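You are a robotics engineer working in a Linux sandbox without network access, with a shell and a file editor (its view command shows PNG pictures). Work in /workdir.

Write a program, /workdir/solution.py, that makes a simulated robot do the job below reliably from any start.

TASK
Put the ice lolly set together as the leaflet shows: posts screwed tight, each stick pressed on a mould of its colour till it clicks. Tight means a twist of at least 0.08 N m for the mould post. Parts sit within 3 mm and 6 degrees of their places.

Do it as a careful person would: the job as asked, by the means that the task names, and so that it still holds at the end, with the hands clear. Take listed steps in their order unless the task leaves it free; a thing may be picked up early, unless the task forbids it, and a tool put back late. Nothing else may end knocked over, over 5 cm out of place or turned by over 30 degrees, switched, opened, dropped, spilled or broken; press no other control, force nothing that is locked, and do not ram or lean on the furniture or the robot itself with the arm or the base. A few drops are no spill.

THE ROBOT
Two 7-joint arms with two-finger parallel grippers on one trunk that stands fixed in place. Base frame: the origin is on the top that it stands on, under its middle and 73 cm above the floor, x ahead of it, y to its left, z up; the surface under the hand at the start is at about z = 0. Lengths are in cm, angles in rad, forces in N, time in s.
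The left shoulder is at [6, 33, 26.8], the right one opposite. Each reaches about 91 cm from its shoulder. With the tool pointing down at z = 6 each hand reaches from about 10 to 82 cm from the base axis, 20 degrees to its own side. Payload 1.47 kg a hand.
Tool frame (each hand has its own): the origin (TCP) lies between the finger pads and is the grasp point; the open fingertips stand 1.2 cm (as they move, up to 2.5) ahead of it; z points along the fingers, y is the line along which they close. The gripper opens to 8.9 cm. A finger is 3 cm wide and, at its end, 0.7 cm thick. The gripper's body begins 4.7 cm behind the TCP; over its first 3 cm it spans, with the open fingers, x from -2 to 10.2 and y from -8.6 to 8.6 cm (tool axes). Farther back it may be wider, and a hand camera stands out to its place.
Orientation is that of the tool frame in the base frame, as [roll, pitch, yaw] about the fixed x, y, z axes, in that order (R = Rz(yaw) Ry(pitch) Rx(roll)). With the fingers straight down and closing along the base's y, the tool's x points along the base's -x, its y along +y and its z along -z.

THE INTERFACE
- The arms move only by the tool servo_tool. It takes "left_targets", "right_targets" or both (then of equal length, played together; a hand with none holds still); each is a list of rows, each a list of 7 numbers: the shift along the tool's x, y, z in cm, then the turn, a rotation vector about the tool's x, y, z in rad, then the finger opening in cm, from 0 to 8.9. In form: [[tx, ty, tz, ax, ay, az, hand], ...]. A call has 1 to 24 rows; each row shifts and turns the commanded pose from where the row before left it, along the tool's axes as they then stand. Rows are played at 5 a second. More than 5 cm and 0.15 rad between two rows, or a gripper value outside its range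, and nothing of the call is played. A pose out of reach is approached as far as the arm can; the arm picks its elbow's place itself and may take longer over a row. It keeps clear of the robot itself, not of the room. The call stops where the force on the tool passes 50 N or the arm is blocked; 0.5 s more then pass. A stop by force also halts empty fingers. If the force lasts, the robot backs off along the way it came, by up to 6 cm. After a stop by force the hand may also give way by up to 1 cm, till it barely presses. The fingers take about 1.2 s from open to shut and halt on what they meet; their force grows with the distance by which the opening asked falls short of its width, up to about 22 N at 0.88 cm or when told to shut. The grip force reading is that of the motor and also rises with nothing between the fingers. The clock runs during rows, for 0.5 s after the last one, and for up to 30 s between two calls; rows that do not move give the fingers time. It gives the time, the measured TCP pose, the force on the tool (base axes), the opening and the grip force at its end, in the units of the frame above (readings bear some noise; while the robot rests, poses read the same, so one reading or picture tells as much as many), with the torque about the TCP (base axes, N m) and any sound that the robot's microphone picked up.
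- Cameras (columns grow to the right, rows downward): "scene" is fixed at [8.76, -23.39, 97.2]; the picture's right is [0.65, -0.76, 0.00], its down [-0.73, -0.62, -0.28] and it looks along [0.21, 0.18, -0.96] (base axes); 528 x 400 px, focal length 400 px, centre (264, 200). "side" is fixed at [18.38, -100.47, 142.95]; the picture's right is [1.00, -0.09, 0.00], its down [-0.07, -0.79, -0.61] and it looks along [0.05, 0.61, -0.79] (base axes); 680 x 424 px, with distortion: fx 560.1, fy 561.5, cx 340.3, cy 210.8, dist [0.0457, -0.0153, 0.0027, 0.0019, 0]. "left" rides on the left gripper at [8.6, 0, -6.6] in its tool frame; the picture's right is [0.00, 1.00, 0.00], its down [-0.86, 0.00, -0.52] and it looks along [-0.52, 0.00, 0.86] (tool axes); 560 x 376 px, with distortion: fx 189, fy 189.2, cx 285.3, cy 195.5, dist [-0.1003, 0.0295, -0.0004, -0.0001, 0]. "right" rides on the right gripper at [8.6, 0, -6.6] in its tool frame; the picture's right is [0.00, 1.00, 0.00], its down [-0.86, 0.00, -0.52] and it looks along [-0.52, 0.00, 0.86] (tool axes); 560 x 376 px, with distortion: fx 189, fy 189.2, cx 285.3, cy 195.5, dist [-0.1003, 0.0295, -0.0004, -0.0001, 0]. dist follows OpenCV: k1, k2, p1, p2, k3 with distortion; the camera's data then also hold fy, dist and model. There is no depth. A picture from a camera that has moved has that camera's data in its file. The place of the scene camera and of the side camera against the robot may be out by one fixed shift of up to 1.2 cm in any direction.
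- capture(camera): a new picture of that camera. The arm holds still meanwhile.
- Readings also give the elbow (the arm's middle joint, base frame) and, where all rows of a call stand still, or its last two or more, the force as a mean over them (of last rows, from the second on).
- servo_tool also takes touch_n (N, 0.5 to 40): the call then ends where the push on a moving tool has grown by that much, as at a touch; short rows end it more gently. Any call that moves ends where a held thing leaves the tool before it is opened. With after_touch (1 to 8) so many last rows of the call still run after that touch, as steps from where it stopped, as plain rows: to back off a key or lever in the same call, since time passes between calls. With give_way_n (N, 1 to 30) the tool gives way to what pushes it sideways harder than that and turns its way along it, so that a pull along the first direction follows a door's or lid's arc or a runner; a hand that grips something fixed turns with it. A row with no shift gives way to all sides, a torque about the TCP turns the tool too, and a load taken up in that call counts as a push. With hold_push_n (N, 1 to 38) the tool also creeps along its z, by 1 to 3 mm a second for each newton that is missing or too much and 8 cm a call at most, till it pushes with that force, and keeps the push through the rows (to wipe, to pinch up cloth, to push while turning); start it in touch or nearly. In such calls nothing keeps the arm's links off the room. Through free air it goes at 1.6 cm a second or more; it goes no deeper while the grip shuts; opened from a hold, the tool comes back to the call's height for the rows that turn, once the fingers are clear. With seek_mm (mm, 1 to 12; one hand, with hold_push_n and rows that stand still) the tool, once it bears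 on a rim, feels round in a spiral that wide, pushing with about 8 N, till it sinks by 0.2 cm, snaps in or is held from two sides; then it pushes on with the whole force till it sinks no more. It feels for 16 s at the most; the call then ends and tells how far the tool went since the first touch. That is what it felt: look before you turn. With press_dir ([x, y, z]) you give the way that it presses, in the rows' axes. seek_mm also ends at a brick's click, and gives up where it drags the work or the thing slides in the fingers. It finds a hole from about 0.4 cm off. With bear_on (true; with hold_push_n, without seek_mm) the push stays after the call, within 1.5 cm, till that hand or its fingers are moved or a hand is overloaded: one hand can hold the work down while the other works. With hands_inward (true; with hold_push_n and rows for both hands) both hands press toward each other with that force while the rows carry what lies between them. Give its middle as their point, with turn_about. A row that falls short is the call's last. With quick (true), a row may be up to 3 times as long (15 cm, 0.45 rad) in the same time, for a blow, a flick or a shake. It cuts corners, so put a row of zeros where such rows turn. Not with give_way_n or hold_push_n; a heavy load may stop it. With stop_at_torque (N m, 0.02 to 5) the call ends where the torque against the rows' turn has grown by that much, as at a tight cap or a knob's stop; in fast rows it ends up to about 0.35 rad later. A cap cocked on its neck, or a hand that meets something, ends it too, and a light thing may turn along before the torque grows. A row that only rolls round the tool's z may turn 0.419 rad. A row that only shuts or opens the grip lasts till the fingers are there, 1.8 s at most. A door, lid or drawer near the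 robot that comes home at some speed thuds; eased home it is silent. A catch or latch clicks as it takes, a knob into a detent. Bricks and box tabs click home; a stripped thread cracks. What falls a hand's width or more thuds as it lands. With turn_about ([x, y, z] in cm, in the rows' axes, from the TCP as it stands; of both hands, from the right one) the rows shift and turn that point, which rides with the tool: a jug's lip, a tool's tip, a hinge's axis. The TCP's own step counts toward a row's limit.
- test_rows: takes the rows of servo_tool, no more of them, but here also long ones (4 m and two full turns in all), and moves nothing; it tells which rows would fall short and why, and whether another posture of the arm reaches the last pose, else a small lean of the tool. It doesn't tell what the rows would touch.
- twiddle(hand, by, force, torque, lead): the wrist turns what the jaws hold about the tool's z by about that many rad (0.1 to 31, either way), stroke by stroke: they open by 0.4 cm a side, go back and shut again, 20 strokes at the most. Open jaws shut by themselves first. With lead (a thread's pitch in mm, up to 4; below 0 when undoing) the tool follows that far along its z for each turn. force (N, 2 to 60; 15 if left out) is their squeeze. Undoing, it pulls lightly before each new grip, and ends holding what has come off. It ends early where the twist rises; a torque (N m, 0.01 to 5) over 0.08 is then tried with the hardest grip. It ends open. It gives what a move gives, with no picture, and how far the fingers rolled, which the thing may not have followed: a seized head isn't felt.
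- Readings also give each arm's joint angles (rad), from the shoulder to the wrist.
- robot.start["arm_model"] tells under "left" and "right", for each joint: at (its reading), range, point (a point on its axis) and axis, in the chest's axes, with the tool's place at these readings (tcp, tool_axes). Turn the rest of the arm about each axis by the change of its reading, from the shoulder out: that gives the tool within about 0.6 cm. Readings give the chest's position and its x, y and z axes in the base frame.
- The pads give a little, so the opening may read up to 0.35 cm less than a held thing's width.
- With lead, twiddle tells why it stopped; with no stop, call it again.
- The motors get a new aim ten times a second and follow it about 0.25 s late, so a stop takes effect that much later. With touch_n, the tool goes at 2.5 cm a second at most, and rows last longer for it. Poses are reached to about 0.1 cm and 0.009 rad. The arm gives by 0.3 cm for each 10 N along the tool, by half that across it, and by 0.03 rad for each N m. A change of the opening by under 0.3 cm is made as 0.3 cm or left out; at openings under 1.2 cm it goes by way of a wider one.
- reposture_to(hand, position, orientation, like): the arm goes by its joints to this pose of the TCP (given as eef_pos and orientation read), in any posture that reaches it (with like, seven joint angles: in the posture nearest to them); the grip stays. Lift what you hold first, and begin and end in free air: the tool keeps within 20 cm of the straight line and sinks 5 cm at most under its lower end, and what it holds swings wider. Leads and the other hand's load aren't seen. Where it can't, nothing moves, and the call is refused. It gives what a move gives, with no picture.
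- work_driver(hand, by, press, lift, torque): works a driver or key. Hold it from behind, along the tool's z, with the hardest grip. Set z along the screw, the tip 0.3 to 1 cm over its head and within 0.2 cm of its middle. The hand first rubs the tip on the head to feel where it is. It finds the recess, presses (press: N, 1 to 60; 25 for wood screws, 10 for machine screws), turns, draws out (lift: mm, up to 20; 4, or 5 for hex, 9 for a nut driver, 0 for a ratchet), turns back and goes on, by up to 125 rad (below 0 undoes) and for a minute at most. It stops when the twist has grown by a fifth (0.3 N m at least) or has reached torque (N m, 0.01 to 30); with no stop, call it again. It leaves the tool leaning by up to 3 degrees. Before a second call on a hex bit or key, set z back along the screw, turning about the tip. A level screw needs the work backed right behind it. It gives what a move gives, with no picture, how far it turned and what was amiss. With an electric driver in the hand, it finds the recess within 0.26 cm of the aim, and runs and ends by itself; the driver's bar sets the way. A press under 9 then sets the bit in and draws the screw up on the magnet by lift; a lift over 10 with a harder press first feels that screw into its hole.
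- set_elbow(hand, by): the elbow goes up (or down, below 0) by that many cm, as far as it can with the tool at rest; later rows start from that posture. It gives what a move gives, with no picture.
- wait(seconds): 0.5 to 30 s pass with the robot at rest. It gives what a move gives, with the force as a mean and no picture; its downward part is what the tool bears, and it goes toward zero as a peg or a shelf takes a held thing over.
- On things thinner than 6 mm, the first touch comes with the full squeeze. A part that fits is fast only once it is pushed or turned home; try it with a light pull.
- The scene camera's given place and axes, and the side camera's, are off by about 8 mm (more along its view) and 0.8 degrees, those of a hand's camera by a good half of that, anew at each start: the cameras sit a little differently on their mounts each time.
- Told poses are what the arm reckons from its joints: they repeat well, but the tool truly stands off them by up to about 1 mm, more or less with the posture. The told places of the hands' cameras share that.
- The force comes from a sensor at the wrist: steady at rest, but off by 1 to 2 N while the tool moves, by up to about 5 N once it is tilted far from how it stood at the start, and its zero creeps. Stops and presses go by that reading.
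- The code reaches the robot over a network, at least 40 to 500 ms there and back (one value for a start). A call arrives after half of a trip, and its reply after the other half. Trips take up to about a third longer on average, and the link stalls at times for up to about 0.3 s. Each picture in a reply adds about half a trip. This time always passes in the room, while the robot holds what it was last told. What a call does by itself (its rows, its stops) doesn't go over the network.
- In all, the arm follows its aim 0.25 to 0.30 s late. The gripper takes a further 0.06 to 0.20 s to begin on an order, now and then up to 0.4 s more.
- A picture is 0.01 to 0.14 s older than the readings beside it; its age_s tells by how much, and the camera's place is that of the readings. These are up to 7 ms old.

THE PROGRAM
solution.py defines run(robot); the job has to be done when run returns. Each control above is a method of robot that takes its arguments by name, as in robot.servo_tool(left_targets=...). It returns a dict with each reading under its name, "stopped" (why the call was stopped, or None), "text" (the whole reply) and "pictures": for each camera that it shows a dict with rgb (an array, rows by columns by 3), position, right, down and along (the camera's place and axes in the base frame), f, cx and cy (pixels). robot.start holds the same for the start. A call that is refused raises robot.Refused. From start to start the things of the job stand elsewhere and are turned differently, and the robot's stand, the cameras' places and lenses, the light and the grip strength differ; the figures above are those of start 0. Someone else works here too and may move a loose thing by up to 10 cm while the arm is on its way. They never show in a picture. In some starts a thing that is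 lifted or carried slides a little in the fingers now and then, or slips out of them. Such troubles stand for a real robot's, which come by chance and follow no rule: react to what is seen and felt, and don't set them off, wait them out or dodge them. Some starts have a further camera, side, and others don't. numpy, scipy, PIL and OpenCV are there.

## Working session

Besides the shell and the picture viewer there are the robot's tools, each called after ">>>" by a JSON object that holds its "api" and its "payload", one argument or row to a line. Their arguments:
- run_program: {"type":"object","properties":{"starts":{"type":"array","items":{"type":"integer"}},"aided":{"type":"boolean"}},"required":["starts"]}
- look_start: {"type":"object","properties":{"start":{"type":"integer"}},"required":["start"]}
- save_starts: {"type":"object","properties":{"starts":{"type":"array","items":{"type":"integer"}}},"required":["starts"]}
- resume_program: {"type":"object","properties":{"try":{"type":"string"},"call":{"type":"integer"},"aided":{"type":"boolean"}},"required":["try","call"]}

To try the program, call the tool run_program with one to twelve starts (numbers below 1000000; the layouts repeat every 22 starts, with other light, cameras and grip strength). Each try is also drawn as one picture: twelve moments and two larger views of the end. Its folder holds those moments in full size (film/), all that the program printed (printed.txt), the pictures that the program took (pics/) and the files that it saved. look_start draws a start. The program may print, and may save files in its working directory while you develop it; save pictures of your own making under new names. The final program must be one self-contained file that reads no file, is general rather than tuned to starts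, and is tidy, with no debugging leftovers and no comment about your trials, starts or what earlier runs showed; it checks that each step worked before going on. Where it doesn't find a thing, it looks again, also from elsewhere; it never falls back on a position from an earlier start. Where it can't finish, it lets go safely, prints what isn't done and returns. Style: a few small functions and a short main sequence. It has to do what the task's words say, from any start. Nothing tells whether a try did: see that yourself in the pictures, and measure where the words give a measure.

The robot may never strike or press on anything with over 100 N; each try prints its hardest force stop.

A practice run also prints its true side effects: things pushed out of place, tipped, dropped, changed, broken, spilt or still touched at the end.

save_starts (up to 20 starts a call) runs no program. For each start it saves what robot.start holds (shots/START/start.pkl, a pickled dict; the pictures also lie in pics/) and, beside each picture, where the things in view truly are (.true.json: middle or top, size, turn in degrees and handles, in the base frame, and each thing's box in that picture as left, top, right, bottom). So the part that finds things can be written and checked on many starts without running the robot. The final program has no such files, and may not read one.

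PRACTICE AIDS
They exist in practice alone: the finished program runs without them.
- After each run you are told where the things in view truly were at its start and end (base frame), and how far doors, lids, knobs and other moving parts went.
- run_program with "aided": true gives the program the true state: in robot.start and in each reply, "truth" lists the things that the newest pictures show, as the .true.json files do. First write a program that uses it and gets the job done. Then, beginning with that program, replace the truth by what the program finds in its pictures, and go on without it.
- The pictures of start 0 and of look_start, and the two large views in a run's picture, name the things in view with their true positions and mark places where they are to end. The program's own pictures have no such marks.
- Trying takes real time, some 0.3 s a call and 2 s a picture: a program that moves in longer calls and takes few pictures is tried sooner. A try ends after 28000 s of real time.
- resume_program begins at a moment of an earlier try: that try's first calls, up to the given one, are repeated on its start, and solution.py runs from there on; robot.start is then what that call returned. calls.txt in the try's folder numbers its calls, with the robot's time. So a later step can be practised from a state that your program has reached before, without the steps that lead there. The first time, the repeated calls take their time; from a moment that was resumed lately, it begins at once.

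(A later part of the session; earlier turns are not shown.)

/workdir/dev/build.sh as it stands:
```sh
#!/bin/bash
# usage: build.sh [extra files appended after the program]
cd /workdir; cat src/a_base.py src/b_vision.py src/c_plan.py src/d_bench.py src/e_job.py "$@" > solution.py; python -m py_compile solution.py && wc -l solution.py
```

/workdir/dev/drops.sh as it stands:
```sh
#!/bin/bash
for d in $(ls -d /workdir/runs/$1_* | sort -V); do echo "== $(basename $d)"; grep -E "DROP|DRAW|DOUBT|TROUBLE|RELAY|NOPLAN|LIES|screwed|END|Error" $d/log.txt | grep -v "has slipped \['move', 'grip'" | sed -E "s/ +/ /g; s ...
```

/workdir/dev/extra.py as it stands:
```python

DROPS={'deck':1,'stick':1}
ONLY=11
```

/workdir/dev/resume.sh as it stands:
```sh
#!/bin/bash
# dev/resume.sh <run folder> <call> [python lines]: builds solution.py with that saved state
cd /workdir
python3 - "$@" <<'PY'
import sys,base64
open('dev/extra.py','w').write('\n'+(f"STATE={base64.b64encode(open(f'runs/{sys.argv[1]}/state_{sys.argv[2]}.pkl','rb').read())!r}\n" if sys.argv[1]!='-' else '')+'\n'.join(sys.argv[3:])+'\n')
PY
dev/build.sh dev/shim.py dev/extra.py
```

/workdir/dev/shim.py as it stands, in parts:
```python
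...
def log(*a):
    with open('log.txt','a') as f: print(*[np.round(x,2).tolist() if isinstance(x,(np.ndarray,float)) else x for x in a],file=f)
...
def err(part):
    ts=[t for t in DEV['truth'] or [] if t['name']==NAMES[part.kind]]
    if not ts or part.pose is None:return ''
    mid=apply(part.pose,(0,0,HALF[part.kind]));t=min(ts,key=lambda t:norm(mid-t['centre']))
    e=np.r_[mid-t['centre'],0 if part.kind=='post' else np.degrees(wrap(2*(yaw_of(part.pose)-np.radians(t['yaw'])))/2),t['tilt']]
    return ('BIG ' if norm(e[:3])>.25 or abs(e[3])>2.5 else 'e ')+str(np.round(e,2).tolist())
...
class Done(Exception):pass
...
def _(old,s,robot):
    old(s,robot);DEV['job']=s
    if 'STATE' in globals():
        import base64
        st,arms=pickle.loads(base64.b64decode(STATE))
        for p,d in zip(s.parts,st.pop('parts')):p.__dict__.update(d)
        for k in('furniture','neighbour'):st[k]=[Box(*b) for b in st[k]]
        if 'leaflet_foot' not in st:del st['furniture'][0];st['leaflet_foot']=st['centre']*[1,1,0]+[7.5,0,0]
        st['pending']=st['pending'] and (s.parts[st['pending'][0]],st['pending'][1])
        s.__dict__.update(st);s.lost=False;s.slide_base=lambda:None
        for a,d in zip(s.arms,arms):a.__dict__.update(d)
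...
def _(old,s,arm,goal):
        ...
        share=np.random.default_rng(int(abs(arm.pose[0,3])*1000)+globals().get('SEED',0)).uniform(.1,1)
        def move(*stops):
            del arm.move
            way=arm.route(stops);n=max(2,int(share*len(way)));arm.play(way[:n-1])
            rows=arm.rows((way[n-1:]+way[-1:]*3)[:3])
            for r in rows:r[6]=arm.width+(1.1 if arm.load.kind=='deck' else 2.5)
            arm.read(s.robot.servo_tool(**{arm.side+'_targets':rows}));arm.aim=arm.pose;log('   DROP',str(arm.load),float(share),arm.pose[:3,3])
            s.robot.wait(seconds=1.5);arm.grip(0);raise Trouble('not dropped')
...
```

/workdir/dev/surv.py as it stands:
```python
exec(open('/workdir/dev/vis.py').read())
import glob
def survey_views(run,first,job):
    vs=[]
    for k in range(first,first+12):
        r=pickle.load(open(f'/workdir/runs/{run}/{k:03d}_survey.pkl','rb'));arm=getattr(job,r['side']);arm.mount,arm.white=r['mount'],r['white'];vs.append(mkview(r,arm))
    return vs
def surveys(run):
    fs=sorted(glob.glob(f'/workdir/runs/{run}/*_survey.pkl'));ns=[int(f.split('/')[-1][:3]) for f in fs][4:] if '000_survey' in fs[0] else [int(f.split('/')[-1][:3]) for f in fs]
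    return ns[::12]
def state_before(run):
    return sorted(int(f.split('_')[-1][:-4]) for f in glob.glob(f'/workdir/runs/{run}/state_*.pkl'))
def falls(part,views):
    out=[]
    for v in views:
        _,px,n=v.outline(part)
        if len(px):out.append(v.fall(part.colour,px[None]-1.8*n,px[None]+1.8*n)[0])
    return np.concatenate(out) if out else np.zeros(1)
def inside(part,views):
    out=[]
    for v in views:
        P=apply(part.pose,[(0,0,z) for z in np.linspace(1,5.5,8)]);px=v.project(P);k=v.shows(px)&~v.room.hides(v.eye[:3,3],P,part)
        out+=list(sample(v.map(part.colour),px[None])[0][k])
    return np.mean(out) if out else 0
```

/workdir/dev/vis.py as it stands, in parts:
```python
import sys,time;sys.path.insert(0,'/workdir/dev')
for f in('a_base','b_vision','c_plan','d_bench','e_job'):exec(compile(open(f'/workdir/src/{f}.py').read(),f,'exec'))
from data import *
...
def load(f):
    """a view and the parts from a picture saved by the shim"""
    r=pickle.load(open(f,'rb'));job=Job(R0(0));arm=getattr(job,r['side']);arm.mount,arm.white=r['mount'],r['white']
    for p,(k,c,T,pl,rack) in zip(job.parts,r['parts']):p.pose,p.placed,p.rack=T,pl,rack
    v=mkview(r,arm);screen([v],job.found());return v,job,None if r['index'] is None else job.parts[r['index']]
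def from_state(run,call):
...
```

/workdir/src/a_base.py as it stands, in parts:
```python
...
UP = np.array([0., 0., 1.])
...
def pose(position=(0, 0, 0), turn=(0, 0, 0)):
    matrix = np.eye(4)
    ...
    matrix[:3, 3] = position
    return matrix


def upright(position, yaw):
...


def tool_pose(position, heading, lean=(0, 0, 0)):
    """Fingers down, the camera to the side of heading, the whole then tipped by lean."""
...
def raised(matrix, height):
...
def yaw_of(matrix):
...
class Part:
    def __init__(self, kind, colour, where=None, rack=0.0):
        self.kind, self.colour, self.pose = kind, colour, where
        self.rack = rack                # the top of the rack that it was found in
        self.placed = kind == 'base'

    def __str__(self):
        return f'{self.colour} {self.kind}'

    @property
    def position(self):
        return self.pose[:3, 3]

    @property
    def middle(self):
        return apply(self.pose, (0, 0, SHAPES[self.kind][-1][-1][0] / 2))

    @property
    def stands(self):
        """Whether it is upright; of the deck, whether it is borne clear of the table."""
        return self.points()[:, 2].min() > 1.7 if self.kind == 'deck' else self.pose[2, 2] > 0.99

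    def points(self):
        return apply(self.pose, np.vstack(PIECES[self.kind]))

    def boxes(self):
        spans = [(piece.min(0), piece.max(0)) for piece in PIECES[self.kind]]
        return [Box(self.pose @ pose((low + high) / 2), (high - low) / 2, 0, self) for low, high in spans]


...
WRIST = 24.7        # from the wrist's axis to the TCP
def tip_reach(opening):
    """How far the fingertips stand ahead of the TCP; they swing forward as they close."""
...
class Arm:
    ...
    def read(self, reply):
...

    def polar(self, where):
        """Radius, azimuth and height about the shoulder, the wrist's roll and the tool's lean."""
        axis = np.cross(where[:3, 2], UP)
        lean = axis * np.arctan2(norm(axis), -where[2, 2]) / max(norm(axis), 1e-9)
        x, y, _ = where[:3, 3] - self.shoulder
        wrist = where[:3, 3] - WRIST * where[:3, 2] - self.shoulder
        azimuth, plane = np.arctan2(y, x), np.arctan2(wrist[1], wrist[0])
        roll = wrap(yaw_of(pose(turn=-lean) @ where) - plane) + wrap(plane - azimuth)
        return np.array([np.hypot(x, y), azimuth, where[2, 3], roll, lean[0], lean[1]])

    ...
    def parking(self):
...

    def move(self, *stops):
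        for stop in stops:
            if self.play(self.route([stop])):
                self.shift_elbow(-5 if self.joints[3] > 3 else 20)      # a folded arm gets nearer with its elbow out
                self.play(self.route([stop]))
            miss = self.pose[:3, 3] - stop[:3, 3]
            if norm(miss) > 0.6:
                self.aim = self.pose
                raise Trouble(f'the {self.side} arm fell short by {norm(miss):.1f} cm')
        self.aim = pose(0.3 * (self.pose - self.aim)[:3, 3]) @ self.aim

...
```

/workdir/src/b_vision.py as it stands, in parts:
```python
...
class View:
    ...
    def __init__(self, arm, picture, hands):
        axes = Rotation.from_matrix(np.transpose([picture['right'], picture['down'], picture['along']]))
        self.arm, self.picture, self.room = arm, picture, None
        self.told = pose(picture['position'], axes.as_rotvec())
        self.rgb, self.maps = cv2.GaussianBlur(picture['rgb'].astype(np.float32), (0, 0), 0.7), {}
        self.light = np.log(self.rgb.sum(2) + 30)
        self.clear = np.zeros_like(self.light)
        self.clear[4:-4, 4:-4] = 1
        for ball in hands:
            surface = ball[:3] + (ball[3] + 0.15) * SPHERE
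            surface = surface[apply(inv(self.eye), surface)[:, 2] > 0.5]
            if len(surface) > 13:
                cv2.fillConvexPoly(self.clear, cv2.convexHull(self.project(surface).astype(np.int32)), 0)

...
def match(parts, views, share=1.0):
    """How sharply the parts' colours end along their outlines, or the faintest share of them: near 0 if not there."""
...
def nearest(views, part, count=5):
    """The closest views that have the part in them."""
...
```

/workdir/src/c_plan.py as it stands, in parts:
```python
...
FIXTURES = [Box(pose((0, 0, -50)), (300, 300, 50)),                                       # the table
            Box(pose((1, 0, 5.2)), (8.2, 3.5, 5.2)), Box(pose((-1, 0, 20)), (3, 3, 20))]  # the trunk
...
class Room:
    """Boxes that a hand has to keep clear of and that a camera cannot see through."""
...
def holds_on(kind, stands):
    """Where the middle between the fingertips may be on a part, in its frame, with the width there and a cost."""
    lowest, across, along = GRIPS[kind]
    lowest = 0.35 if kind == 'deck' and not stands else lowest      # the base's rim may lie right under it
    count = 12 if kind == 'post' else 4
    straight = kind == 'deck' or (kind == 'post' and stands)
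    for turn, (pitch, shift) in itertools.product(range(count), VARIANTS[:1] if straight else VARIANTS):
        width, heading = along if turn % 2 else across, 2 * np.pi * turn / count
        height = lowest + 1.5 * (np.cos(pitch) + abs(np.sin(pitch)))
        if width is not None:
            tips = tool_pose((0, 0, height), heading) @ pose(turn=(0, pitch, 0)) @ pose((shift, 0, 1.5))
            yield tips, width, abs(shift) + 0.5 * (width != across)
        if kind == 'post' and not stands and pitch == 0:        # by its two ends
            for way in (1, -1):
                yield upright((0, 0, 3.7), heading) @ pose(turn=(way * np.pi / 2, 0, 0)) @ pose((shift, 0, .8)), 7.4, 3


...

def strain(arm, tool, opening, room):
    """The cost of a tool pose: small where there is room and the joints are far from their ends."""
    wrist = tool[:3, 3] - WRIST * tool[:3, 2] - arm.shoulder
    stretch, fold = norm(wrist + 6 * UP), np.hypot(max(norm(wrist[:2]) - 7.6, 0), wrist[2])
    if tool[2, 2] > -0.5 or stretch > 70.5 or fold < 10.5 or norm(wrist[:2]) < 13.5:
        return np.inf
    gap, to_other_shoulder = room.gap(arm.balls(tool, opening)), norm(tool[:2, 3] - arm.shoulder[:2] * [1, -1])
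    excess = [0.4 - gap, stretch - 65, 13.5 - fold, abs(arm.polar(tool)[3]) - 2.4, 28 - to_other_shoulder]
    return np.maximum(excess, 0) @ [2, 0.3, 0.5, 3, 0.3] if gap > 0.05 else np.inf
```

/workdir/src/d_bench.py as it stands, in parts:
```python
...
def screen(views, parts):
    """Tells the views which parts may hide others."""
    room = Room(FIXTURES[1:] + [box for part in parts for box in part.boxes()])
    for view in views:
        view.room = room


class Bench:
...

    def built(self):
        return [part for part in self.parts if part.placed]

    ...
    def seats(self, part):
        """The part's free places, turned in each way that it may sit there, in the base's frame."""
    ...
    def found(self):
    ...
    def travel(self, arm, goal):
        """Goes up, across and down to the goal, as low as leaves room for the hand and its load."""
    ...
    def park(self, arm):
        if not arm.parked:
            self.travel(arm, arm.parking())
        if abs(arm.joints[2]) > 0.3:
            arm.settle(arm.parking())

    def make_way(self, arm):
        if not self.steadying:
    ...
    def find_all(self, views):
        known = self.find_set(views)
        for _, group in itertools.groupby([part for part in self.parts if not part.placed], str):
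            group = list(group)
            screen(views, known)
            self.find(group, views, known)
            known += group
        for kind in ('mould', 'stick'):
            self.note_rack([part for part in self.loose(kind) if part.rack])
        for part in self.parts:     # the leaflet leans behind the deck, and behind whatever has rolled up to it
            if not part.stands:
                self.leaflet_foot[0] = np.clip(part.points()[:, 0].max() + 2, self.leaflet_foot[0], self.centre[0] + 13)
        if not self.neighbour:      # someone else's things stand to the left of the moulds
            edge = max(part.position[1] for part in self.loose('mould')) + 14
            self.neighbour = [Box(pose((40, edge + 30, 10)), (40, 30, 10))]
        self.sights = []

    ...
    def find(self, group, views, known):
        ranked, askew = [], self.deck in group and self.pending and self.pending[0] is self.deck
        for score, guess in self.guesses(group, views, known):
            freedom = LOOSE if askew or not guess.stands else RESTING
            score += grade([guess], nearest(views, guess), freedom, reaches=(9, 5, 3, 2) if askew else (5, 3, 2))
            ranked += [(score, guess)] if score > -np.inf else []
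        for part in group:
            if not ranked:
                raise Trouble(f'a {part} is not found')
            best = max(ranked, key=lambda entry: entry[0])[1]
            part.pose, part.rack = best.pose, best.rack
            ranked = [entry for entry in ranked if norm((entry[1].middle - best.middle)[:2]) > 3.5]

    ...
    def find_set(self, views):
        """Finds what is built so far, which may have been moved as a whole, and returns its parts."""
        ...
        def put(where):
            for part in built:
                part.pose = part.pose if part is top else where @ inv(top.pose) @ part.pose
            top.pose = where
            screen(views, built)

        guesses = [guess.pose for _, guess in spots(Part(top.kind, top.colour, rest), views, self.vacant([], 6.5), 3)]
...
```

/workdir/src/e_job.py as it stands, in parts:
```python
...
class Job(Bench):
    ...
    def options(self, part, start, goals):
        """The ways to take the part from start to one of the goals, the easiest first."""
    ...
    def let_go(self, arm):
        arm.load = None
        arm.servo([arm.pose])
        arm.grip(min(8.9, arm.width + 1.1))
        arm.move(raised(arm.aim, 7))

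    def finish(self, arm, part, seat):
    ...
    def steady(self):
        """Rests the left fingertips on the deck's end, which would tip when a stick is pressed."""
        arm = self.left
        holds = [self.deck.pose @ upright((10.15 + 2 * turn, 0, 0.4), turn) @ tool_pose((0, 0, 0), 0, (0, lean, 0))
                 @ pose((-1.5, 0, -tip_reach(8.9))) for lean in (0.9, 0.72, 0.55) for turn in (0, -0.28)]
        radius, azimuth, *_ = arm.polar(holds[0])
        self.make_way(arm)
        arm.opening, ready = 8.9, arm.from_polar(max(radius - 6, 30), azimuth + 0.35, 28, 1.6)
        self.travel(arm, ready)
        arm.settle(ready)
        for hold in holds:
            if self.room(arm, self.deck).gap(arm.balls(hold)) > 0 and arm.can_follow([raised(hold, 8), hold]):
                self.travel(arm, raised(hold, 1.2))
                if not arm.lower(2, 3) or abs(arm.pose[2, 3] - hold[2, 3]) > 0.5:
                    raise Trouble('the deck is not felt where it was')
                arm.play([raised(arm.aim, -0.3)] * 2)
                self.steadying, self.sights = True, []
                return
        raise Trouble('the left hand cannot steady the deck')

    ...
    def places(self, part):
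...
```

```bash
cd /workdir; python - <<'EOF'
def sub(f,a,b):
    s=open(f'src/{f}.py').read();assert s.count(a)==1,(f,a);open(f'src/{f}.py','w').write(s.replace(a,b))
sub('b_vision',"""        self.arm, self.picture, self.room = arm, picture, None
""","""        self.arm, self.picture, self.room, self.carried = arm, picture, None, arm.load.boxes() if arm.load else []
""")
sub('d_bench',"""    room = Room(FIXTURES[1:] + [box for part in parts for box in part.boxes()])
    for view in views:
        view.room = room
""","""    boxes = FIXTURES[1:] + [box for part in parts for box in part.boxes()]
    for view in views:
        view.room = Room(boxes + view.carried)
""")
sub('d_bench',"""        known = self.find_set(views)
        for _, group in itertools.groupby([part for part in self.parts if not part.placed], str):
""","""        if self.deck_astray:        # it may hide the base
            screen(views, [])
            self.find([self.deck], views, [])
        known = self.find_set(views)
        for _, group in itertools.groupby([part for part in self.parts if not part.placed], str):
""")
sub('d_bench',"""        ranked, askew = [], self.deck in group and self.pending and self.pending[0] is self.deck
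""","""        ranked, askew = [], self.deck_astray and self.deck in group
""")
sub('d_bench',"""    def built(self):
""","""    @property
    def deck_astray(self):
        return bool(self.pending) and self.pending[0] is self.deck and not self.deck.placed

    def built(self):
""")
sub('d_bench',"            screen(views, built)\n","            screen(views, built + [self.deck])\n")
import glob,re
v=[]
for f in sorted(glob.glob('runs/0[3-6]*/log.txt')):
    q=re.findall(r'fit calibrate (\d+) q ([-\d.]+)',open(f).read())
    if len(q)>=4:v+=[(float(q[1][1]),f[5:-8]),(float(q[3][1]),f[5:-8])]
print(sorted(v)[:8])
EOF
cat > dev/s12.py <<'EOF'
exec(open('/workdir/dev/surv.py').read())
for run in [f'059_start{n}' for n in (106,107,108,109,110,111)]+[f'060_start{n}' for n in (107,108,109,110,111)]:
    c=state_before(run);job=from_state(run,c[2]);views=survey_views(run,surveys(run)[0 if run!='059_start111' else 1],job);p=job.deck;job.pending=(p,job.seats(p)[0])
    screen(views,job.found())
    try:job.find_all(views)
    except Trouble as e:print(e)
    t=[t for v in views for t in v.r['truth'] if t['name']=='mould deck'][0];T=[t for v in views for t in v.r['truth']]
    print(run,'true',t['centre'],t['yaw'],t['tilt'],'est',p.middle,np.degrees(yaw_of(p.pose)).round(),np.degrees(np.arccos(p.pose[2,2])).round(1),p.stands,len(job.options(p,p.pose,job.places(p))),err(job.base,T),round(float(match(job.built(),nearest(views,job.base))),2))
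EOF
python dev/s12.py
```

```text
[(0.64, '037_start56'), (0.64, '042_start56'), (0.68, '057_start100'), (0.69, '030_start44'), (0.69, '030_start48'), (0.69, '049_start76'), (0.7, '059_start108'), (0.7, '060_start108')]
059_start106 true [36.6, -12.3, 2.2] -86.0 0 est [ 36.63 -12.27   2.1 ] 94.0 0.3 True 8 [ 0.11 -0.02  0.01 -0.13] 0.89
059_start107 true [32.7, 0.0, 1.9] -80.0 7 est [32.62  0.05  1.88] 100.0 7.5 False 8 [-0.07  0.1   0.04 -0.25] 0.92
059_start108 true [31.4, 2.0, 1.1] -111.0 10 est [31.33  2.08  1.16] 69.0 9.8 False 8 [-0.03  0.1   0.03  0.53] 0.96
059_start109 true [32.0, -9.9, 1.3] -94.0 11 est [31.91 -9.92  1.25] 86.0 11.5 False 8 [ 0.04 -0.07  0.03  0.45] 0.96
059_start110 true [32.7, -0.3, 1.2] -87.0 11 est [32.84 -0.29  1.2 ] 93.0 10.4 False 8 [ 0.09 -0.03 -0.05 -0.01] 0.89
059_start111 true [32.9, -0.7, 1.3] -79.0 11 est [32.89 -0.71  1.2 ] 101.0 10.9 False 8 [ 0.01  0.03 -0.05 -0.4 ] 0.84
060_start107 true [33.7, 0.3, 1.9] -81.0 7 est [33.66  0.28  1.86] 99.0 6.6 False 8 [-0.1   0.06  0.04 -0.02] 0.89
060_start108 true [31.4, 2.2, 1.2] -113.0 11 est [31.25  2.21  1.21] 67.0 11.1 False 8 [-0.08  0.21  0.04 -0.3 ] 0.96
060_start109 true [34.2, -9.6, 1.9] -98.0 5 est [34.09 -9.6   1.81] 82.0 5.3 False 8 [-0.01 -0.02  0.02  0.07] 0.93
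060_start110 true [35.4, -0.9, 1.9] -93.0 6 est [35.48 -0.91  1.9 ] 87.0 6.6 False 8 [ 0.05  0.    0.01 -0.02] 0.9
060_start111 true [31.3, -0.5, 7.8] -85.0 18 est [31.22 -0.49  7.85] 95.0 17.3 True 8 [ 0.04 -0.04 -0.05 -0.34] 0.6
```

```bash
cd /workdir; python - <<'EOF'
s=open('dev/shim.py').read()
s=s.replace("s.lost=False;","s.lost=bool(globals().get('LOST'));")
open('dev/shim.py','w').write(s)
EOF
grep -E "^t |DROP" runs/060_start111/log.txt runs/060_start107/log.txt | tail -12; grep -n -E " 3[0-4][0-9]\.[0-9] s" runs/060_start111/calls.txt | tail -22 | tr '\n' ' '; grep -A1 "DROP white" runs/060_start111/log.txt
```

```text
runs/060_start107/log.txt:   DROP white deck 0.42 [27.88, 0.21, 11.87]
runs/060_start107/log.txt:t 359.6 deck call 200
runs/060_start107/log.txt:t 400.7 mould call 220
runs/060_start107/log.txt:t 437.8 mould call 241
runs/060_start107/log.txt:t 464.0 mould call 260
runs/060_start107/log.txt:t 490.7 mould call 279
runs/060_start107/log.txt:t 517.4 mould call 298
runs/060_start107/log.txt:t 545.7 mould call 317
runs/060_start107/log.txt:t 572.5 stick call 336
runs/060_start107/log.txt:   DROP yellow stick 0.46 [27.06, -17.9, 18.77]
runs/060_start107/log.txt:t 669.2 stick call 393
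runs/060_start107/log.txt:t 725.7 stick call 420
157:157 316.6 s test_rows 158:158 317.1 s test_rows 159:159 317.4 s test_rows 160:160 317.8 s test_rows 161:161 319.7 s servo_tool 162:162 320.0 s capture 163:163 321.4 s servo_tool 164:164 324.1 s servo_tool 165:165 325.8 s servo_tool 166:166 327.1 s servo_tool 167:167 328.5 s servo_tool 168:168 328.9 s capture 169:169 330.7 s servo_tool 170:170 332.1 s servo_tool 171:171 334.5 s wait 172:172 336.1 s servo_tool 173:173 337.9 s wait 174:174 339.0 s servo_tool 175:175 340.5 s servo_tool 176:176 342.0 s servo_tool 177:177 347.2 s servo_tool 178:178 348.7 s reposture_to    DROP white deck 0.95 [30.46, -0.55, 11.7]
   TROUBLE 336.1 the white deck has slipped ['move', 'grip', 'play', 'servo']
```

```bash
cd /workdir; dev/resume.sh 060_start107 420
```

```text
1393 solution.py
```

>>> {"api": "resume_program", "payload": {
  "try": "060_start107",
  "call": 420,
  "aided": true
}}

```text
start 107: the program ran to its end; ended at 932 s after 124 calls; force stops 0; side effects: none; picture: runs/061_start107/film.png
truly, at the start (base frame, cm): mould base middle [24.3, -0.8, 1.0], turned -90.0 degrees; mould deck middle [40.7, -1.0, 2.2], turned -81.0 degrees; lolly mould middle [21.2, 19.9, 4.8], turned -102.0 degrees; lolly mould middle [29.0, 27.4, 4.8], turned -102.0 degrees; lolly mould middle [23.1, 28.6, 4.8], turned -102.0 degrees; lolly mould middle [32.9, 17.3, 4.8], turned -102.0 degrees; lolly mould middle [34.9, 26.1, 4.8], turned -102.0 degrees; lolly mould middle [27.1, 18.6, 4.8], turned -102.0 degrees; mould post middle [44.7, 21.1, 3.7], turned 108.0 degrees; mould post middle [38.3, -16.4, 3.7], turned 84.0 degrees; lolly stick middle [30.9, -23.3, 5.9], turned -66.0 degrees; lolly stick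 middle [29.0, -33.9, 5.9], turned -66.0 degrees; lolly stick middle [34.5, -31.5, 5.9], turned -66.0 degrees; lolly stick middle [19.9, -28.1, 5.9], turned -66.0 degrees; lolly stick middle [23.5, -36.3, 5.9], turned -66.0 degrees; lolly stick middle [25.4, -25.7, 5.9], turned -66.0 degrees
truly, at the end (base frame, cm): mould base middle [25.3, -0.7, 1.0], turned -85.0 degrees; mould deck middle [25.3, -0.8, 7.2], turned -85.0 degrees; lolly mould middle [27.5, 5.0, 5.6], turned -85.0 degrees; lolly mould middle [22.3, 4.6, 5.6], turned -85.0 degrees; lolly mould middle [27.9, -0.6, 5.6], turned -85.0 degrees; lolly mould middle [22.7, -0.9, 5.6], turned -85.0 degrees; lolly mould middle [23.3, -6.5, 5.6], turned -85.0 degrees; lolly mould middle [28.4, -6.1, 5.6], turned -85.0 degrees; mould post middle [24.4, 9.2, 4.5], turned 90.0 degrees; mould post middle [26.1, -10.6, 4.5], turned 96.0 degrees; lolly stick middle [22.3, 4.7, 9.3], turned -85.0 degrees; lolly stick middle [27.5, 5.1, 9.3], turned -85.0 degrees; lolly stick middle [27.9, -0.6, 9.3], turned -85.0 degrees; lolly stick middle [24.4, -20.5, 2.6], turned 36.0 degrees; lolly stick middle [28.3, -6.0, 9.3], turned -85.0 degrees; lolly stick middle [23.3, -6.6, 9.3], turned -84.0 degrees
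Stopped, as the left arm fell short by 7.0 cm. Not in place: yellow stick
The hands are not parked, as the left arm fell short by 7.0 cm.
```

```bash
cd /workdir; dev/drops.sh 061 1200; dev/resume.sh - - "DROPS={'deck':1}" "ONLY=4"
```

```text
== 061_start107
 NOPLAN4| NOPLAN4| NOPLAN4| DOUBT 9 e [0.04, -0.03, -0.01, 0.4, 0.0]| DOUBT 11 e [0.06, 0.0, -0.01, 0.18, 0.0]| NOPLAN4| NOPLAN2| RELAY| NOPLAN3| TROUBLE 873.3 no hand can take the yellow stick to its place ['attempt', 'mount', 'next_part', 'relay']| TROUBLE 895.4 the left arm fell short by 1.6 cm ['attempt', 'withdraw', 'let_go', 'move']| TROUBLE 904.7 the left arm fell short by 7.0 cm ['attempt', 'withdraw', 'let_go', 'move']| TROUBLE 913.8 the left arm fell short by 7.0 cm ['attempt', 'withdraw', 'let_go', 'move']| TROUBLE 922.9 the left arm fell short by 7.0 cm ['attempt', 'withdraw', 'let_go', 'move']| TROUBLE 922.9 the left arm fell short by 7.0 cm ['_run_code', '<module>', 'run', 'attempt']| TROUBLE 932.0 the left arm fell short by 7.0 cm ['run', 'withdraw', 'let_go', 'move']|END 932.0 cpu 6.3
1393 solution.py
```

>>> {"api": "run_program", "payload": {
  "starts": [111,112,113,114],
  "aided": true
}}

```text
start 111: the program ran to its end; ended at 452 s after 244 calls; force stops 0; side effects: none; picture: runs/062_start111/film.png
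truly, at the start (base frame, cm): mould base middle [29.6, -0.7, 1.0], turned -88.0 degrees; mould deck middle [43.0, -1.0, 2.2], turned -90.0 degrees; lolly mould middle [15.8, 18.5, 4.8], turned -93.0 degrees; lolly mould middle [22.3, 27.2, 4.8], turned -93.0 degrees; lolly mould middle [16.3, 27.5, 4.8], turned -93.0 degrees; lolly mould middle [27.8, 17.8, 4.8], turned -93.0 degrees; lolly mould middle [28.3, 26.8, 4.8], turned -93.0 degrees; lolly mould middle [21.8, 18.2, 4.8], turned -93.0 degrees; mould post middle [34.7, 25.7, 3.7], turned 90.0 degrees; mould post middle [43.7, -19.3, 3.7], turned 122.0 degrees; lolly stick middle [30.3, -18.5, 5.9], turned -71.0 degrees; lolly stick middle [27.6, -29.0, 5.9], turned -71.0 degrees; lolly stick middle [33.2, -27.0, 5.9], turned -71.0 degrees; lolly stick middle [18.9, -22.5, 5.9], turned -71.0 degrees; lolly stick middle [21.9, -31.0, 5.9], turned -71.0 degrees; lolly stick middle [24.6, -20.5, 5.9], turned -71.0 degrees
truly, at the end (base frame, cm): mould base middle [29.9, -0.7, 1.0], turned -78.0 degrees; mould deck middle [30.0, -0.7, 7.2], turned -78.0 degrees; lolly mould middle [15.8, 18.5, 4.8], turned -93.0 degrees; lolly mould middle [22.3, 27.2, 4.8], turned -93.0 degrees; lolly mould middle [32.5, -0.2, 5.6], turned -77.0 degrees; lolly mould middle [27.8, 17.8, 4.8], turned -93.0 degrees; lolly mould middle [28.3, 26.8, 4.8], turned -93.0 degrees; lolly mould middle [21.8, 18.2, 4.8], turned -93.0 degrees; mould post middle [27.9, 9.0, 4.5], turned 80.0 degrees; mould post middle [32.0, -10.4, 4.5], turned 122.0 degrees; lolly stick middle [30.3, -18.5, 5.9], turned -71.0 degrees; lolly stick middle [27.6, -29.0, 5.9], turned -71.0 degrees; lolly stick middle [33.2, -27.0, 5.9], turned -71.0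 degrees; lolly stick middle [18.9, -22.5, 5.9], turned -71.0 degrees; lolly stick middle [21.9, -31.0, 5.9], turned -71.0 degrees; lolly stick middle [24.6, -20.5, 5.9], turned -71.0 degrees

start 112: the program ran to its end; ended at 463 s after 242 calls; force stops 0; side effects: none; picture: runs/062_start112/film.png
truly, at the start (base frame, cm): mould base middle [22.7, -0.8, 1.0], turned -87.0 degrees; mould deck middle [39.0, -1.4, 2.2], turned -102.0 degrees; lolly mould middle [24.0, 23.2, 4.8], turned -97.0 degrees; lolly mould middle [31.0, 31.4, 4.8], turned -97.0 degrees; lolly mould middle [25.0, 32.2, 4.8], turned -97.0 degrees; lolly mould middle [35.9, 21.8, 4.8], turned -97.0 degrees; lolly mould middle [37.0, 30.7, 4.8], turned -97.0 degrees; lolly mould middle [29.9, 22.5, 4.8], turned -97.0 degrees; mould post middle [42.2, 15.1, 3.7], turned 124.0 degrees; mould post middle [47.3, -19.0, 3.7], turned 70.0 degrees; lolly stick middle [34.5, -22.0, 5.9], turned -103.0 degrees; lolly stick middle [26.6, -29.3, 5.9], turned -103.0 degrees; lolly stick middle [32.4, -30.7, 5.9], turned -103.0 degrees; lolly stick middle [22.9, -19.2, 5.9], turned -103.0 degrees; lolly stick middle [20.8, -27.9, 5.9], turned -103.0 degrees; lolly stick middle [28.7, -20.6, 5.9], turned -103.0 degrees
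truly, at the end (base frame, cm): mould base middle [19.9, -0.7, 1.0], turned -94.0 degrees; mould deck middle [19.9, -0.7, 7.2], turned -94.0 degrees; lolly mould middle [24.0, 23.2, 4.8], turned -97.0 degrees; lolly mould middle [31.0, 31.4, 4.8], turned -97.0 degrees; lolly mould middle [22.5, -0.9, 5.6], turned -93.0 degrees; lolly mould middle [35.9, 21.8, 4.8], turned -97.0 degrees; lolly mould middle [37.0, 30.7, 4.8], turned -97.0 degrees; lolly mould middle [29.9, 22.5, 4.8], turned -97.0 degrees; mould post middle [20.5, 9.2, 4.5], turned 108.0 degrees; mould post middle [19.3, -10.6, 4.5], turned 34.0 degrees; lolly stick middle [34.5, -22.0, 5.9], turned -103.0 degrees; lolly stick middle [26.6, -29.3, 5.9], turned -103.0 degrees; lolly stick middle [32.4, -30.7, 5.9], turned -103.0 degrees; lolly stick middle [22.9, -19.2, 5.9], turned -103.0 degrees; lolly stick middle [20.8, -27.9, 5.9], turned -103.0 degrees; lolly stick middle [28.7, -20.6, 5.9], turned -103.0 degrees

start 113: the program ran to its end; ended at 400 s after 237 calls; force stops 0; side effects: none; picture: runs/062_start113/film.png
truly, at the start (base frame, cm): mould base middle [24.0, -10.3, 1.0], turned -87.0 degrees; mould deck middle [42.4, -12.9, 2.2], turned -92.0 degrees; lolly mould middle [19.6, 8.9, 4.8], turned -59.0 degrees; lolly mould middle [20.0, 19.7, 4.8], turned -59.0 degrees; lolly mould middle [14.9, 16.6, 4.8], turned -59.0 degrees; lolly mould middle [29.8, 15.2, 4.8], turned -59.0 degrees; lolly mould middle [25.1, 22.8, 4.8], turned -59.0 degrees; lolly mould middle [24.7, 12.0, 4.8], turned -59.0 degrees; mould post middle [38.6, 4.9, 3.7], turned 64.0 degrees; mould post middle [42.5, -34.4, 3.7], turned 69.0 degrees; lolly stick middle [32.6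, -31.7, 5.9], turned -70.0 degrees; lolly stick middle [30.1, -42.2, 5.9], turned -70.0 degrees; lolly stick middle [35.7, -40.2, 5.9], turned -70.0 degrees; lolly stick middle [21.3, -35.9, 5.9], turned -70.0 degrees; lolly stick middle [24.5, -44.3, 5.9], turned -70.0 degrees; lolly stick middle [27.0, -33.8, 5.9], turned -70.0 degrees
truly, at the end (base frame, cm): mould base middle [24.4, -10.5, 1.0], turned -80.0 degrees; mould deck middle [24.4, -10.5, 7.2], turned -80.0 degrees; lolly mould middle [19.6, 8.9, 4.8], turned -59.0 degrees; lolly mould middle [20.0, 19.7, 4.8], turned -59.0 degrees; lolly mould middle [26.9, -10.1, 5.6], turned -80.0 degrees; lolly mould middle [29.8, 15.2, 4.8], turned -59.0 degrees; lolly mould middle [25.1, 22.8, 4.8], turned -59.0 degrees; lolly mould middle [24.7, 12.0, 4.8], turned -59.0 degrees; mould post middle [22.6, -0.7, 4.5], turned 47.0 degrees; mould post middle [26.1, -20.2, 4.5], turned 121.0 degrees; lolly stick middle [32.6, -31.7, 5.9], turned -70.0 degrees; lolly stick middle [30.1, -42.2, 5.9], turned -70.0 degrees; lolly stick middle [35.7, -40.2, 5.9], turned -70.0 degrees; lolly stick middle [21.3, -35.9, 5.9], turned -70.0 degrees; lolly stick middle [24.5, -44.3, 5.9], turned -70.0 degrees; lolly stick middle [27.0, -33.8, 5.9], turned -70.0 degrees

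start 114: the program ran to its end; ended at 448 s after 293 calls; force stops 0; side effects: none; picture: runs/062_start114/film.png
truly, at the start (base frame, cm): mould base middle [25.9, -5.5, 1.0], turned -104.0 degrees; mould deck middle [43.0, -1.0, 2.2], turned -90.0 degrees; lolly mould middle [25.1, 16.6, 4.8], turned -84.0 degrees; lolly mould middle [30.0, 26.2, 4.8], turned -84.0 degrees; lolly mould middle [24.1, 25.6, 4.8], turned -84.0 degrees; lolly mould middle [37.0, 17.9, 4.8], turned -84.0 degrees; lolly mould middle [36.0, 26.9, 4.8], turned -84.0 degrees; lolly mould middle [31.0, 17.3, 4.8], turned -84.0 degrees; mould post middle [43.7, 21.1, 3.7], turned 54.0 degrees; mould post middle [40.8, -22.8, 3.7], turned 115.0 degrees; lolly stick middle [32.9, -25.7, 5.9], turned -90.0 degrees; lolly stick middle [27.0, -34.7, 5.9], turned -90.0 degrees; lolly stick middle [33.0, -34.7, 5.9], turned -90.0 degrees; lolly stick middle [20.9, -25.8, 5.9], turned -90.0 degrees; lolly stick middle [21.0, -34.8, 5.9], turned -90.0 degrees; lolly stick middle [26.9, -25.7, 5.9], turned -90.0 degrees
truly, at the end (base frame, cm): mould base middle [27.0, -5.6, 1.0], turned -100.0 degrees; mould deck middle [26.9, -5.6, 7.2], turned -100.0 degrees; lolly mould middle [25.1, 16.6, 4.8], turned -84.0 degrees; lolly mould middle [30.0, 26.2, 4.8], turned -84.0 degrees; lolly mould middle [29.4, -6.1, 5.6], turned -100.0 degrees; lolly mould middle [37.0, 17.9, 4.8], turned -84.0 degrees; lolly mould middle [36.0, 26.9, 4.8], turned -84.0 degrees; lolly mould middle [31.0, 17.3, 4.8], turned -84.0 degrees; mould post middle [28.6, 4.2, 4.5], turned 31.0 degrees; mould post middle [25.3, -15.3, 4.5], turned 159.0 degrees; lolly stick middle [32.9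, -25.7, 5.9], turned -90.0 degrees; lolly stick middle [27.0, -34.7, 5.9], turned -90.0 degrees; lolly stick middle [33.0, -34.7, 5.9], turned -90.0 degrees; lolly stick middle [20.9, -25.8, 5.9], turned -90.0 degrees; lolly stick middle [21.0, -34.8, 5.9], turned -90.0 degrees; lolly stick middle [26.9, -25.7, 5.9], turned -90.0 degrees
```

```bash
cd /workdir; dev/drops.sh 062 900
```

```text
== 062_start111
 DOUBT 15 e [0.1, 0.09, -0.02, 0.38, 0.0]| screwed 18.83| DOUBT 19 e [0.07, -0.0, 0.02, 0.59, 0.0]| screwed 18.8| DROP white deck 0.26 [30.18, -0.62, 11.79]| white deck [36.89, 0.78, 1.85] 104 LIES|END 451.0 cpu 21.15
== 062_start112
 screwed 19.03| screwed 18.86| DROP white deck 0.24 [25.86, 0.12, 11.89]| white deck [31.67, -0.31, 1.67] 86 LIES|END 462.1 cpu 20.57
== 062_start113
 screwed 18.9| screwed 18.87| DOUBT 21 e [0.05, 0.03, 0.01, -0.51, 0.0]| DROP white deck 0.23 [31.89, -10.05, 17.94]| white deck [37.03, -11.72, 1.67] 93 LIES|END 399.5 cpu 20.99
== 062_start114
 screwed 18.84| screwed 18.87| DROP white deck 0.47 [29.6, -4.19, 11.82]| white deck [35.8, -1.96, 1.82] 85 LIES| TROUBLE 337.5 the white deck has slipped ['travel', 'move', 'play', 'servo']| white deck [34.52, -2.42, 1.71] 82 LIES|END 448.2 cpu 35.45
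```

```bash
cd /workdir; grep -E "steady|reposture_to left" runs/060_start107/log.txt | tail -4 | cut -c1-200; tail -32 runs/061_start107/log.txt | head -16 | cut -c1-200; grep -h "steady" runs/057*/log.txt runs/046*/log.txt | cut -c1-200; grep -c "STOP.*reach" runs/057*/log.txt; for d in runs/057* runs/046* runs/030*; do tail -4 $d/log.txt | grep -E "STOP|set_elbow"| cut -c1-150; done; python - <<'EOF'
import pickle
s=pickle.load(open('/workdir/shots/0/start.pkl','rb'));print([j['range'] for j in s['arm_model']['left']['joints']] if 'joints' in s['arm_model']['left'] else s['arm_model']['left'])
EOF
```

```text
   steady [30.28, -0.93, 9.32, 2.3, -0.89, 0.18] 10.0 [0.51, -0.309, -0.065, 2.972, 1.419, 0.859, 0.621]
    reposture_to left [-0.927, -0.33, -0.019, 1.998, -0.007, 1.471, 1.602]
    reposture_to left [0.225, -0.644, 0.258, 2.438, 0.157, 1.332, 1.44]
   steady [29.91, -0.91, 9.31, 2.57, -0.91, -0.08] 13.4 [1.716, -0.707, -1.995, 3.142, -1.215, -0.262, 2.524]
t 873.3 stick call 84
  NOPLAN yellow stick [20.42, -23.37, 4.2] 2
  RELAY yellow stick [24.28, -20.58, 2.4] [[40.59, -18.96], [42.59, -26.96], [42.59, 19.04]]
  NOPLAN yellow stick [20.42, -23.37, 4.2] 3
   TROUBLE 873.3 no hand can take the yellow stick to its place ['attempt', 'mount', 'next_part', 'relay']
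    reposture_to right [-0.913, -0.328, -0.031, 1.997, -0.007, 1.473, -0.672]
   STOP 893.1 servo_tool reach
    set_elbow left [1.148, -1.716, -1.876, 3.156, -1.534, 0.859, 2.719]
   STOP 895.4 servo_tool reach
   TROUBLE 895.4 the left arm fell short by 1.6 cm ['attempt', 'withdraw', 'let_go', 'move']
   STOP 902.3 servo_tool reach
    set_elbow left [1.145, -1.763, -1.854, 3.159, -1.527, 0.906, 2.735]
   STOP 903.6 set_elbow reach
   STOP 904.7 servo_tool reach
   TROUBLE 904.7 the left arm fell short by 7.0 cm ['attempt', 'withdraw', 'let_go', 'move']
   STOP 911.5 servo_tool reach
   steady [58.39, -1.27, 9.32, -3.04, -0.83, -0.36] 4.8 [1.077, 0.534, 0.344, 2.368, 0.426, -0.705, 2.8]
   steady [49.92, -1.17, 9.31, 2.88, -0.9, -0.12] 4.8 [1.03, 0.159, 0.106, 2.419, 2.513, 0.384, 0.391]
   steady [32.51, -0.78, 9.32, 2.45, -0.9, -0.09] 9.2 [0.37, -0.304, 0.059, 2.969, 1.677, 0.77, 0.621]
   steady [40.28, -1.05, 9.32, 2.83, -0.88, -0.2] 7.5 [0.911, -0.112, 0.066, 2.758, 2.447, 0.475, 0.403]
   steady [36.15, -1.18, 9.33, 3.01, -0.88, -0.23] 8.5 [0.59, -0.323, 0.663, 2.908, 2.719, 0.469, 0.485]
   steady [32.52, -0.75, 9.29, 1.76, -0.77, 0.48] 10.2 [0.155, 0.033, 0.086, 2.604, 0.965, 1.133, 0.539]
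   steady [29.86, -0.99, 9.33, 2.41, -0.9, 0.13] 10.4 [0.457, -0.396, 0.106, 3.042, 1.567, 0.843, 0.639]
   steady [45.65, -1.23, 9.31, 3.06, -0.87, -0.24] 5.9 [1.506, 0.047, -0.284, 2.555, 2.948, 0.368, 0.141]
   steady [60.93, -1.25, 9.36, 2.82, -0.91, -0.0] 5.7 [0.869, 0.478, 0.401, 1.99, 2.34, 0.204, 0.435]
   steady [49.23, -1.19, 9.38, 2.93, -0.89, -0.15] 6.4 [1.089, 0.14, 0.08, 2.44, 2.63, 0.37, 0.325]
runs/057_start100/log.txt:0
runs/057_start101/log.txt:0
runs/057_start102/log.txt:9
runs/057_start103/log.txt:3
runs/057_start104/log.txt:2
runs/057_start105/log.txt:7
{'at': [0.77632, -0.31817, -0.1398, 2.08148, -0.04416, 1.37497, -2.48866], 'range': [[-3.05433, 3.05433], [-2.02458, 2.05949], [-3.05433, 3.05433], [-0.05236, 3.15905], [-3.05433, 3.05433], [-1.65806, 3.10669], [-3.05433, 3.05433]], 'point': [[6.0, 33.0, 0.0], [6.0, 33.0, 0.0], [-0.54, 39.42, 27.83], [3.49, 36.49, 29.46], [31.6, 15.46, 30.41], [31.6, 15.46, 30.41], [37.65, 10.84, 20.72]], 'axis': [[0.0, 0.0, -1.0], [0.7007, 0.7135, 0.0], [0.2232, -0.2192, -0.9498], [0.5994, 0.7992, -0.0436], [-0.7797, 0.5954, 0.1939], [0.6069, 0.7948, -0.0003], [-0.0004, 0.0006, 1.0]], 'slides': [False, False, False, False, False, False, False], 'tcp': [37.65, 10.83, 5.74], 'tool_axes': [[-1.0, -0.0009, -0.0004], [-0.0009, 1.0, -0.0006], [0.0004, -0.0006, -1.0]]}
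```

```bash
cd /workdir; python - <<'EOF'
def sub(f,a,b):
    s=open(f'src/{f}.py').read();assert s.count(a)==1,(f,a);open(f'src/{f}.py','w').write(s.replace(a,b))
sub('c_plan','''def strain(arm, tool, opening, room):
    """The cost of a tool pose: small where there is room and the joints are far from their ends."""
    wrist = tool[:3, 3] - WRIST * tool[:3, 2] - arm.shoulder
    stretch, fold = norm(wrist + 6 * UP), np.hypot(max(norm(wrist[:2]) - 7.6, 0), wrist[2])
''','''def strain(arm, tool, opening, room):
    """The cost of a tool pose: small where there is room and the joints are far from their ends."""
    wrist = arm.wrist(tool)
    stretch, fold = norm(wrist + 6 * UP), arm.fold(tool)
''')
sub('a_base','''    def polar(self, where):''','''    def wrist(self, where):
        return where[:3, 3] - WRIST * where[:3, 2] - self.shoulder

    def fold(self, where):
        """How far the wrist is from the ring about the shoulder that the folded arm comes to."""
        wrist = self.wrist(where)
        return np.hypot(max(norm(wrist[:2]) - 7.6, 0), wrist[2])

    def polar(self, where):''')
sub('a_base','''        x, y, _ = where[:3, 3] - self.shoulder
        wrist = where[:3, 3] - WRIST * where[:3, 2] - self.shoulder
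''','''        (x, y, _), wrist = where[:3, 3] - self.shoulder, self.wrist(where)
''')
sub('a_base',"    def move(self, *stops):","    def move(self, *stops, slack=0.6):")
sub('a_base',"            if norm(miss) > 0.6:","            if norm(miss) > slack:")
sub('e_job',"        arm.move(raised(arm.aim, 7))\n","        arm.move(raised(arm.aim, 7), slack=3)\n")
sub('d_bench',"""        if not arm.parked:
            self.travel(arm, arm.parking())
""","""        try:
            if not arm.parked:
                self.travel(arm, arm.parking())
        except Trouble:         # a folded arm cannot rise on the spot, but can on its way out
            arm.move(arm.parking())
""")
sub('e_job',"""        radius, azimuth, *_ = arm.polar(holds[0])
""","""        holds.sort(key=lambda hold: max(0, 12.5 - arm.fold(hold)))
        radius, azimuth, *_ = arm.polar(holds[0])
""")
sub('c_plan',"lowest = 0.35 if kind","lowest = 0.15 if kind")
s=open('dev/shim.py').read().replace("def move(*stops):","def move(*stops,**k):");open('dev/shim.py','w').write(s)
EOF
cat > dev/s14.py <<'EOF'
exec(open('/workdir/dev/surv.py').read())
seen=set()
for d in sorted(glob.glob('/workdir/runs/0[3-6]*'))[::-1]:
    fs=sorted(glob.glob(d+'/*_finish.pkl'));n=int(d.split('start')[1])%22
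    if len(fs)<4 or n in seen:continue
    v,job,_=load(fs[-1])
    if not job.deck.placed:continue
    seen.add(n);arm=job.left
    holds = [job.deck.pose @ upright((10.15 + 2 * turn, 0, 0.4), turn) @ tool_pose((0, 0, 0), 0, (0, lean, 0)) @ pose((-1.5, 0, -tip_reach(8.9))) for lean in (0.9, 0.72, 0.55) for turn in (0, -0.28)]
    print(n,d[-12:],job.deck.position[:2],round(np.degrees(yaw_of(job.deck.pose))),np.array([arm.fold(h) for h in holds]).round(1))
EOF
python dev/s14.py | sort -n
```

```text
0 060_start110 [28.41 -1.39] 90 [15.5 20.9 16.3 20.9 18.1 21.6]
1 062_start111 [29.96 -0.69] 102 [11.  16.3 12.6 16.9 15.4 18.5]
2 062_start112 [19.9  -0.69] 86 [ 8.9 14.3  9.8 14.3 12.  15.3]
3 062_start113 [ 24.29 -10.35] 100 [12.  16.2 14.8 18.1 18.4 20.8]
4 062_start114 [26.95 -5.53] 81 [19.8 25.3 20.6 25.1 22.1 25.6]
5 /030_start49 [ 28.57 -20.76] 92 [24.9 29.4 27.5 31.2 30.8 33.5]
6 /030_start50 [ 30.64 -22.58] 97 [26.2 30.3 29.1 32.4 32.5 35. ]
7 /046_start51 [ 24.14 -19.89] 106 [19.  21.4 22.3 24.2 26.2 27.7]
8 /037_start52 [ 26.98 -33.58] 79 [38.7 43.6 41.  45.  43.9 46.9]
9 /030_start53 [ 26.1  -12.27] 108 [13.1 16.3 16.3 18.8 20.2 22. ]
10 /046_start54 [ 25.15 -35.05] 90 [35.5 39.3 38.6 41.6 42.1 44.4]
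11 /036_start55 [22.3  -0.37] 97 [ 5.9 11.2  7.4 11.7 10.5 13.5]
12 057_start100 [ 27.43 -32.15] 114 [31.8 32.6 35.1 35.8 38.9 39.6]
13 057_start101 [ 27.14 -22.92] 98 [24.2 27.9 27.3 30.2 30.9 33.1]
14 057_start102 [30.27  0.15] 96 [14.1 19.5 15.1 19.6 17.1 20.5]
15 057_start103 [ 28.47 -11.69] 103 [15.  19.2 17.9 21.2 21.5 23.9]
16 057_start104 [ 22.39 -10.42] 105 [ 9.9 13.  13.  15.4 17.  18.7]
17 057_start105 [24.46  2.36] 58 [26.9 31.5 25.7 29.7 25.  28.2]
18 059_start106 [ 26.42 -12.9 ] 96 [16.5 21.1 19.1 22.7 22.4 25.1]
19 061_start107 [25.31 -0.67] 95 [ 9.9 15.3 11.1 15.6 13.6 16.8]
20 060_start108 [24.24  3.26] 64 [23.7 28.4 22.6 26.7 22.2 25.4]
21 060_start109 [ 25.53 -11.59] 87 [18.5 23.7 20.4 24.6 23.1 26.2]
```

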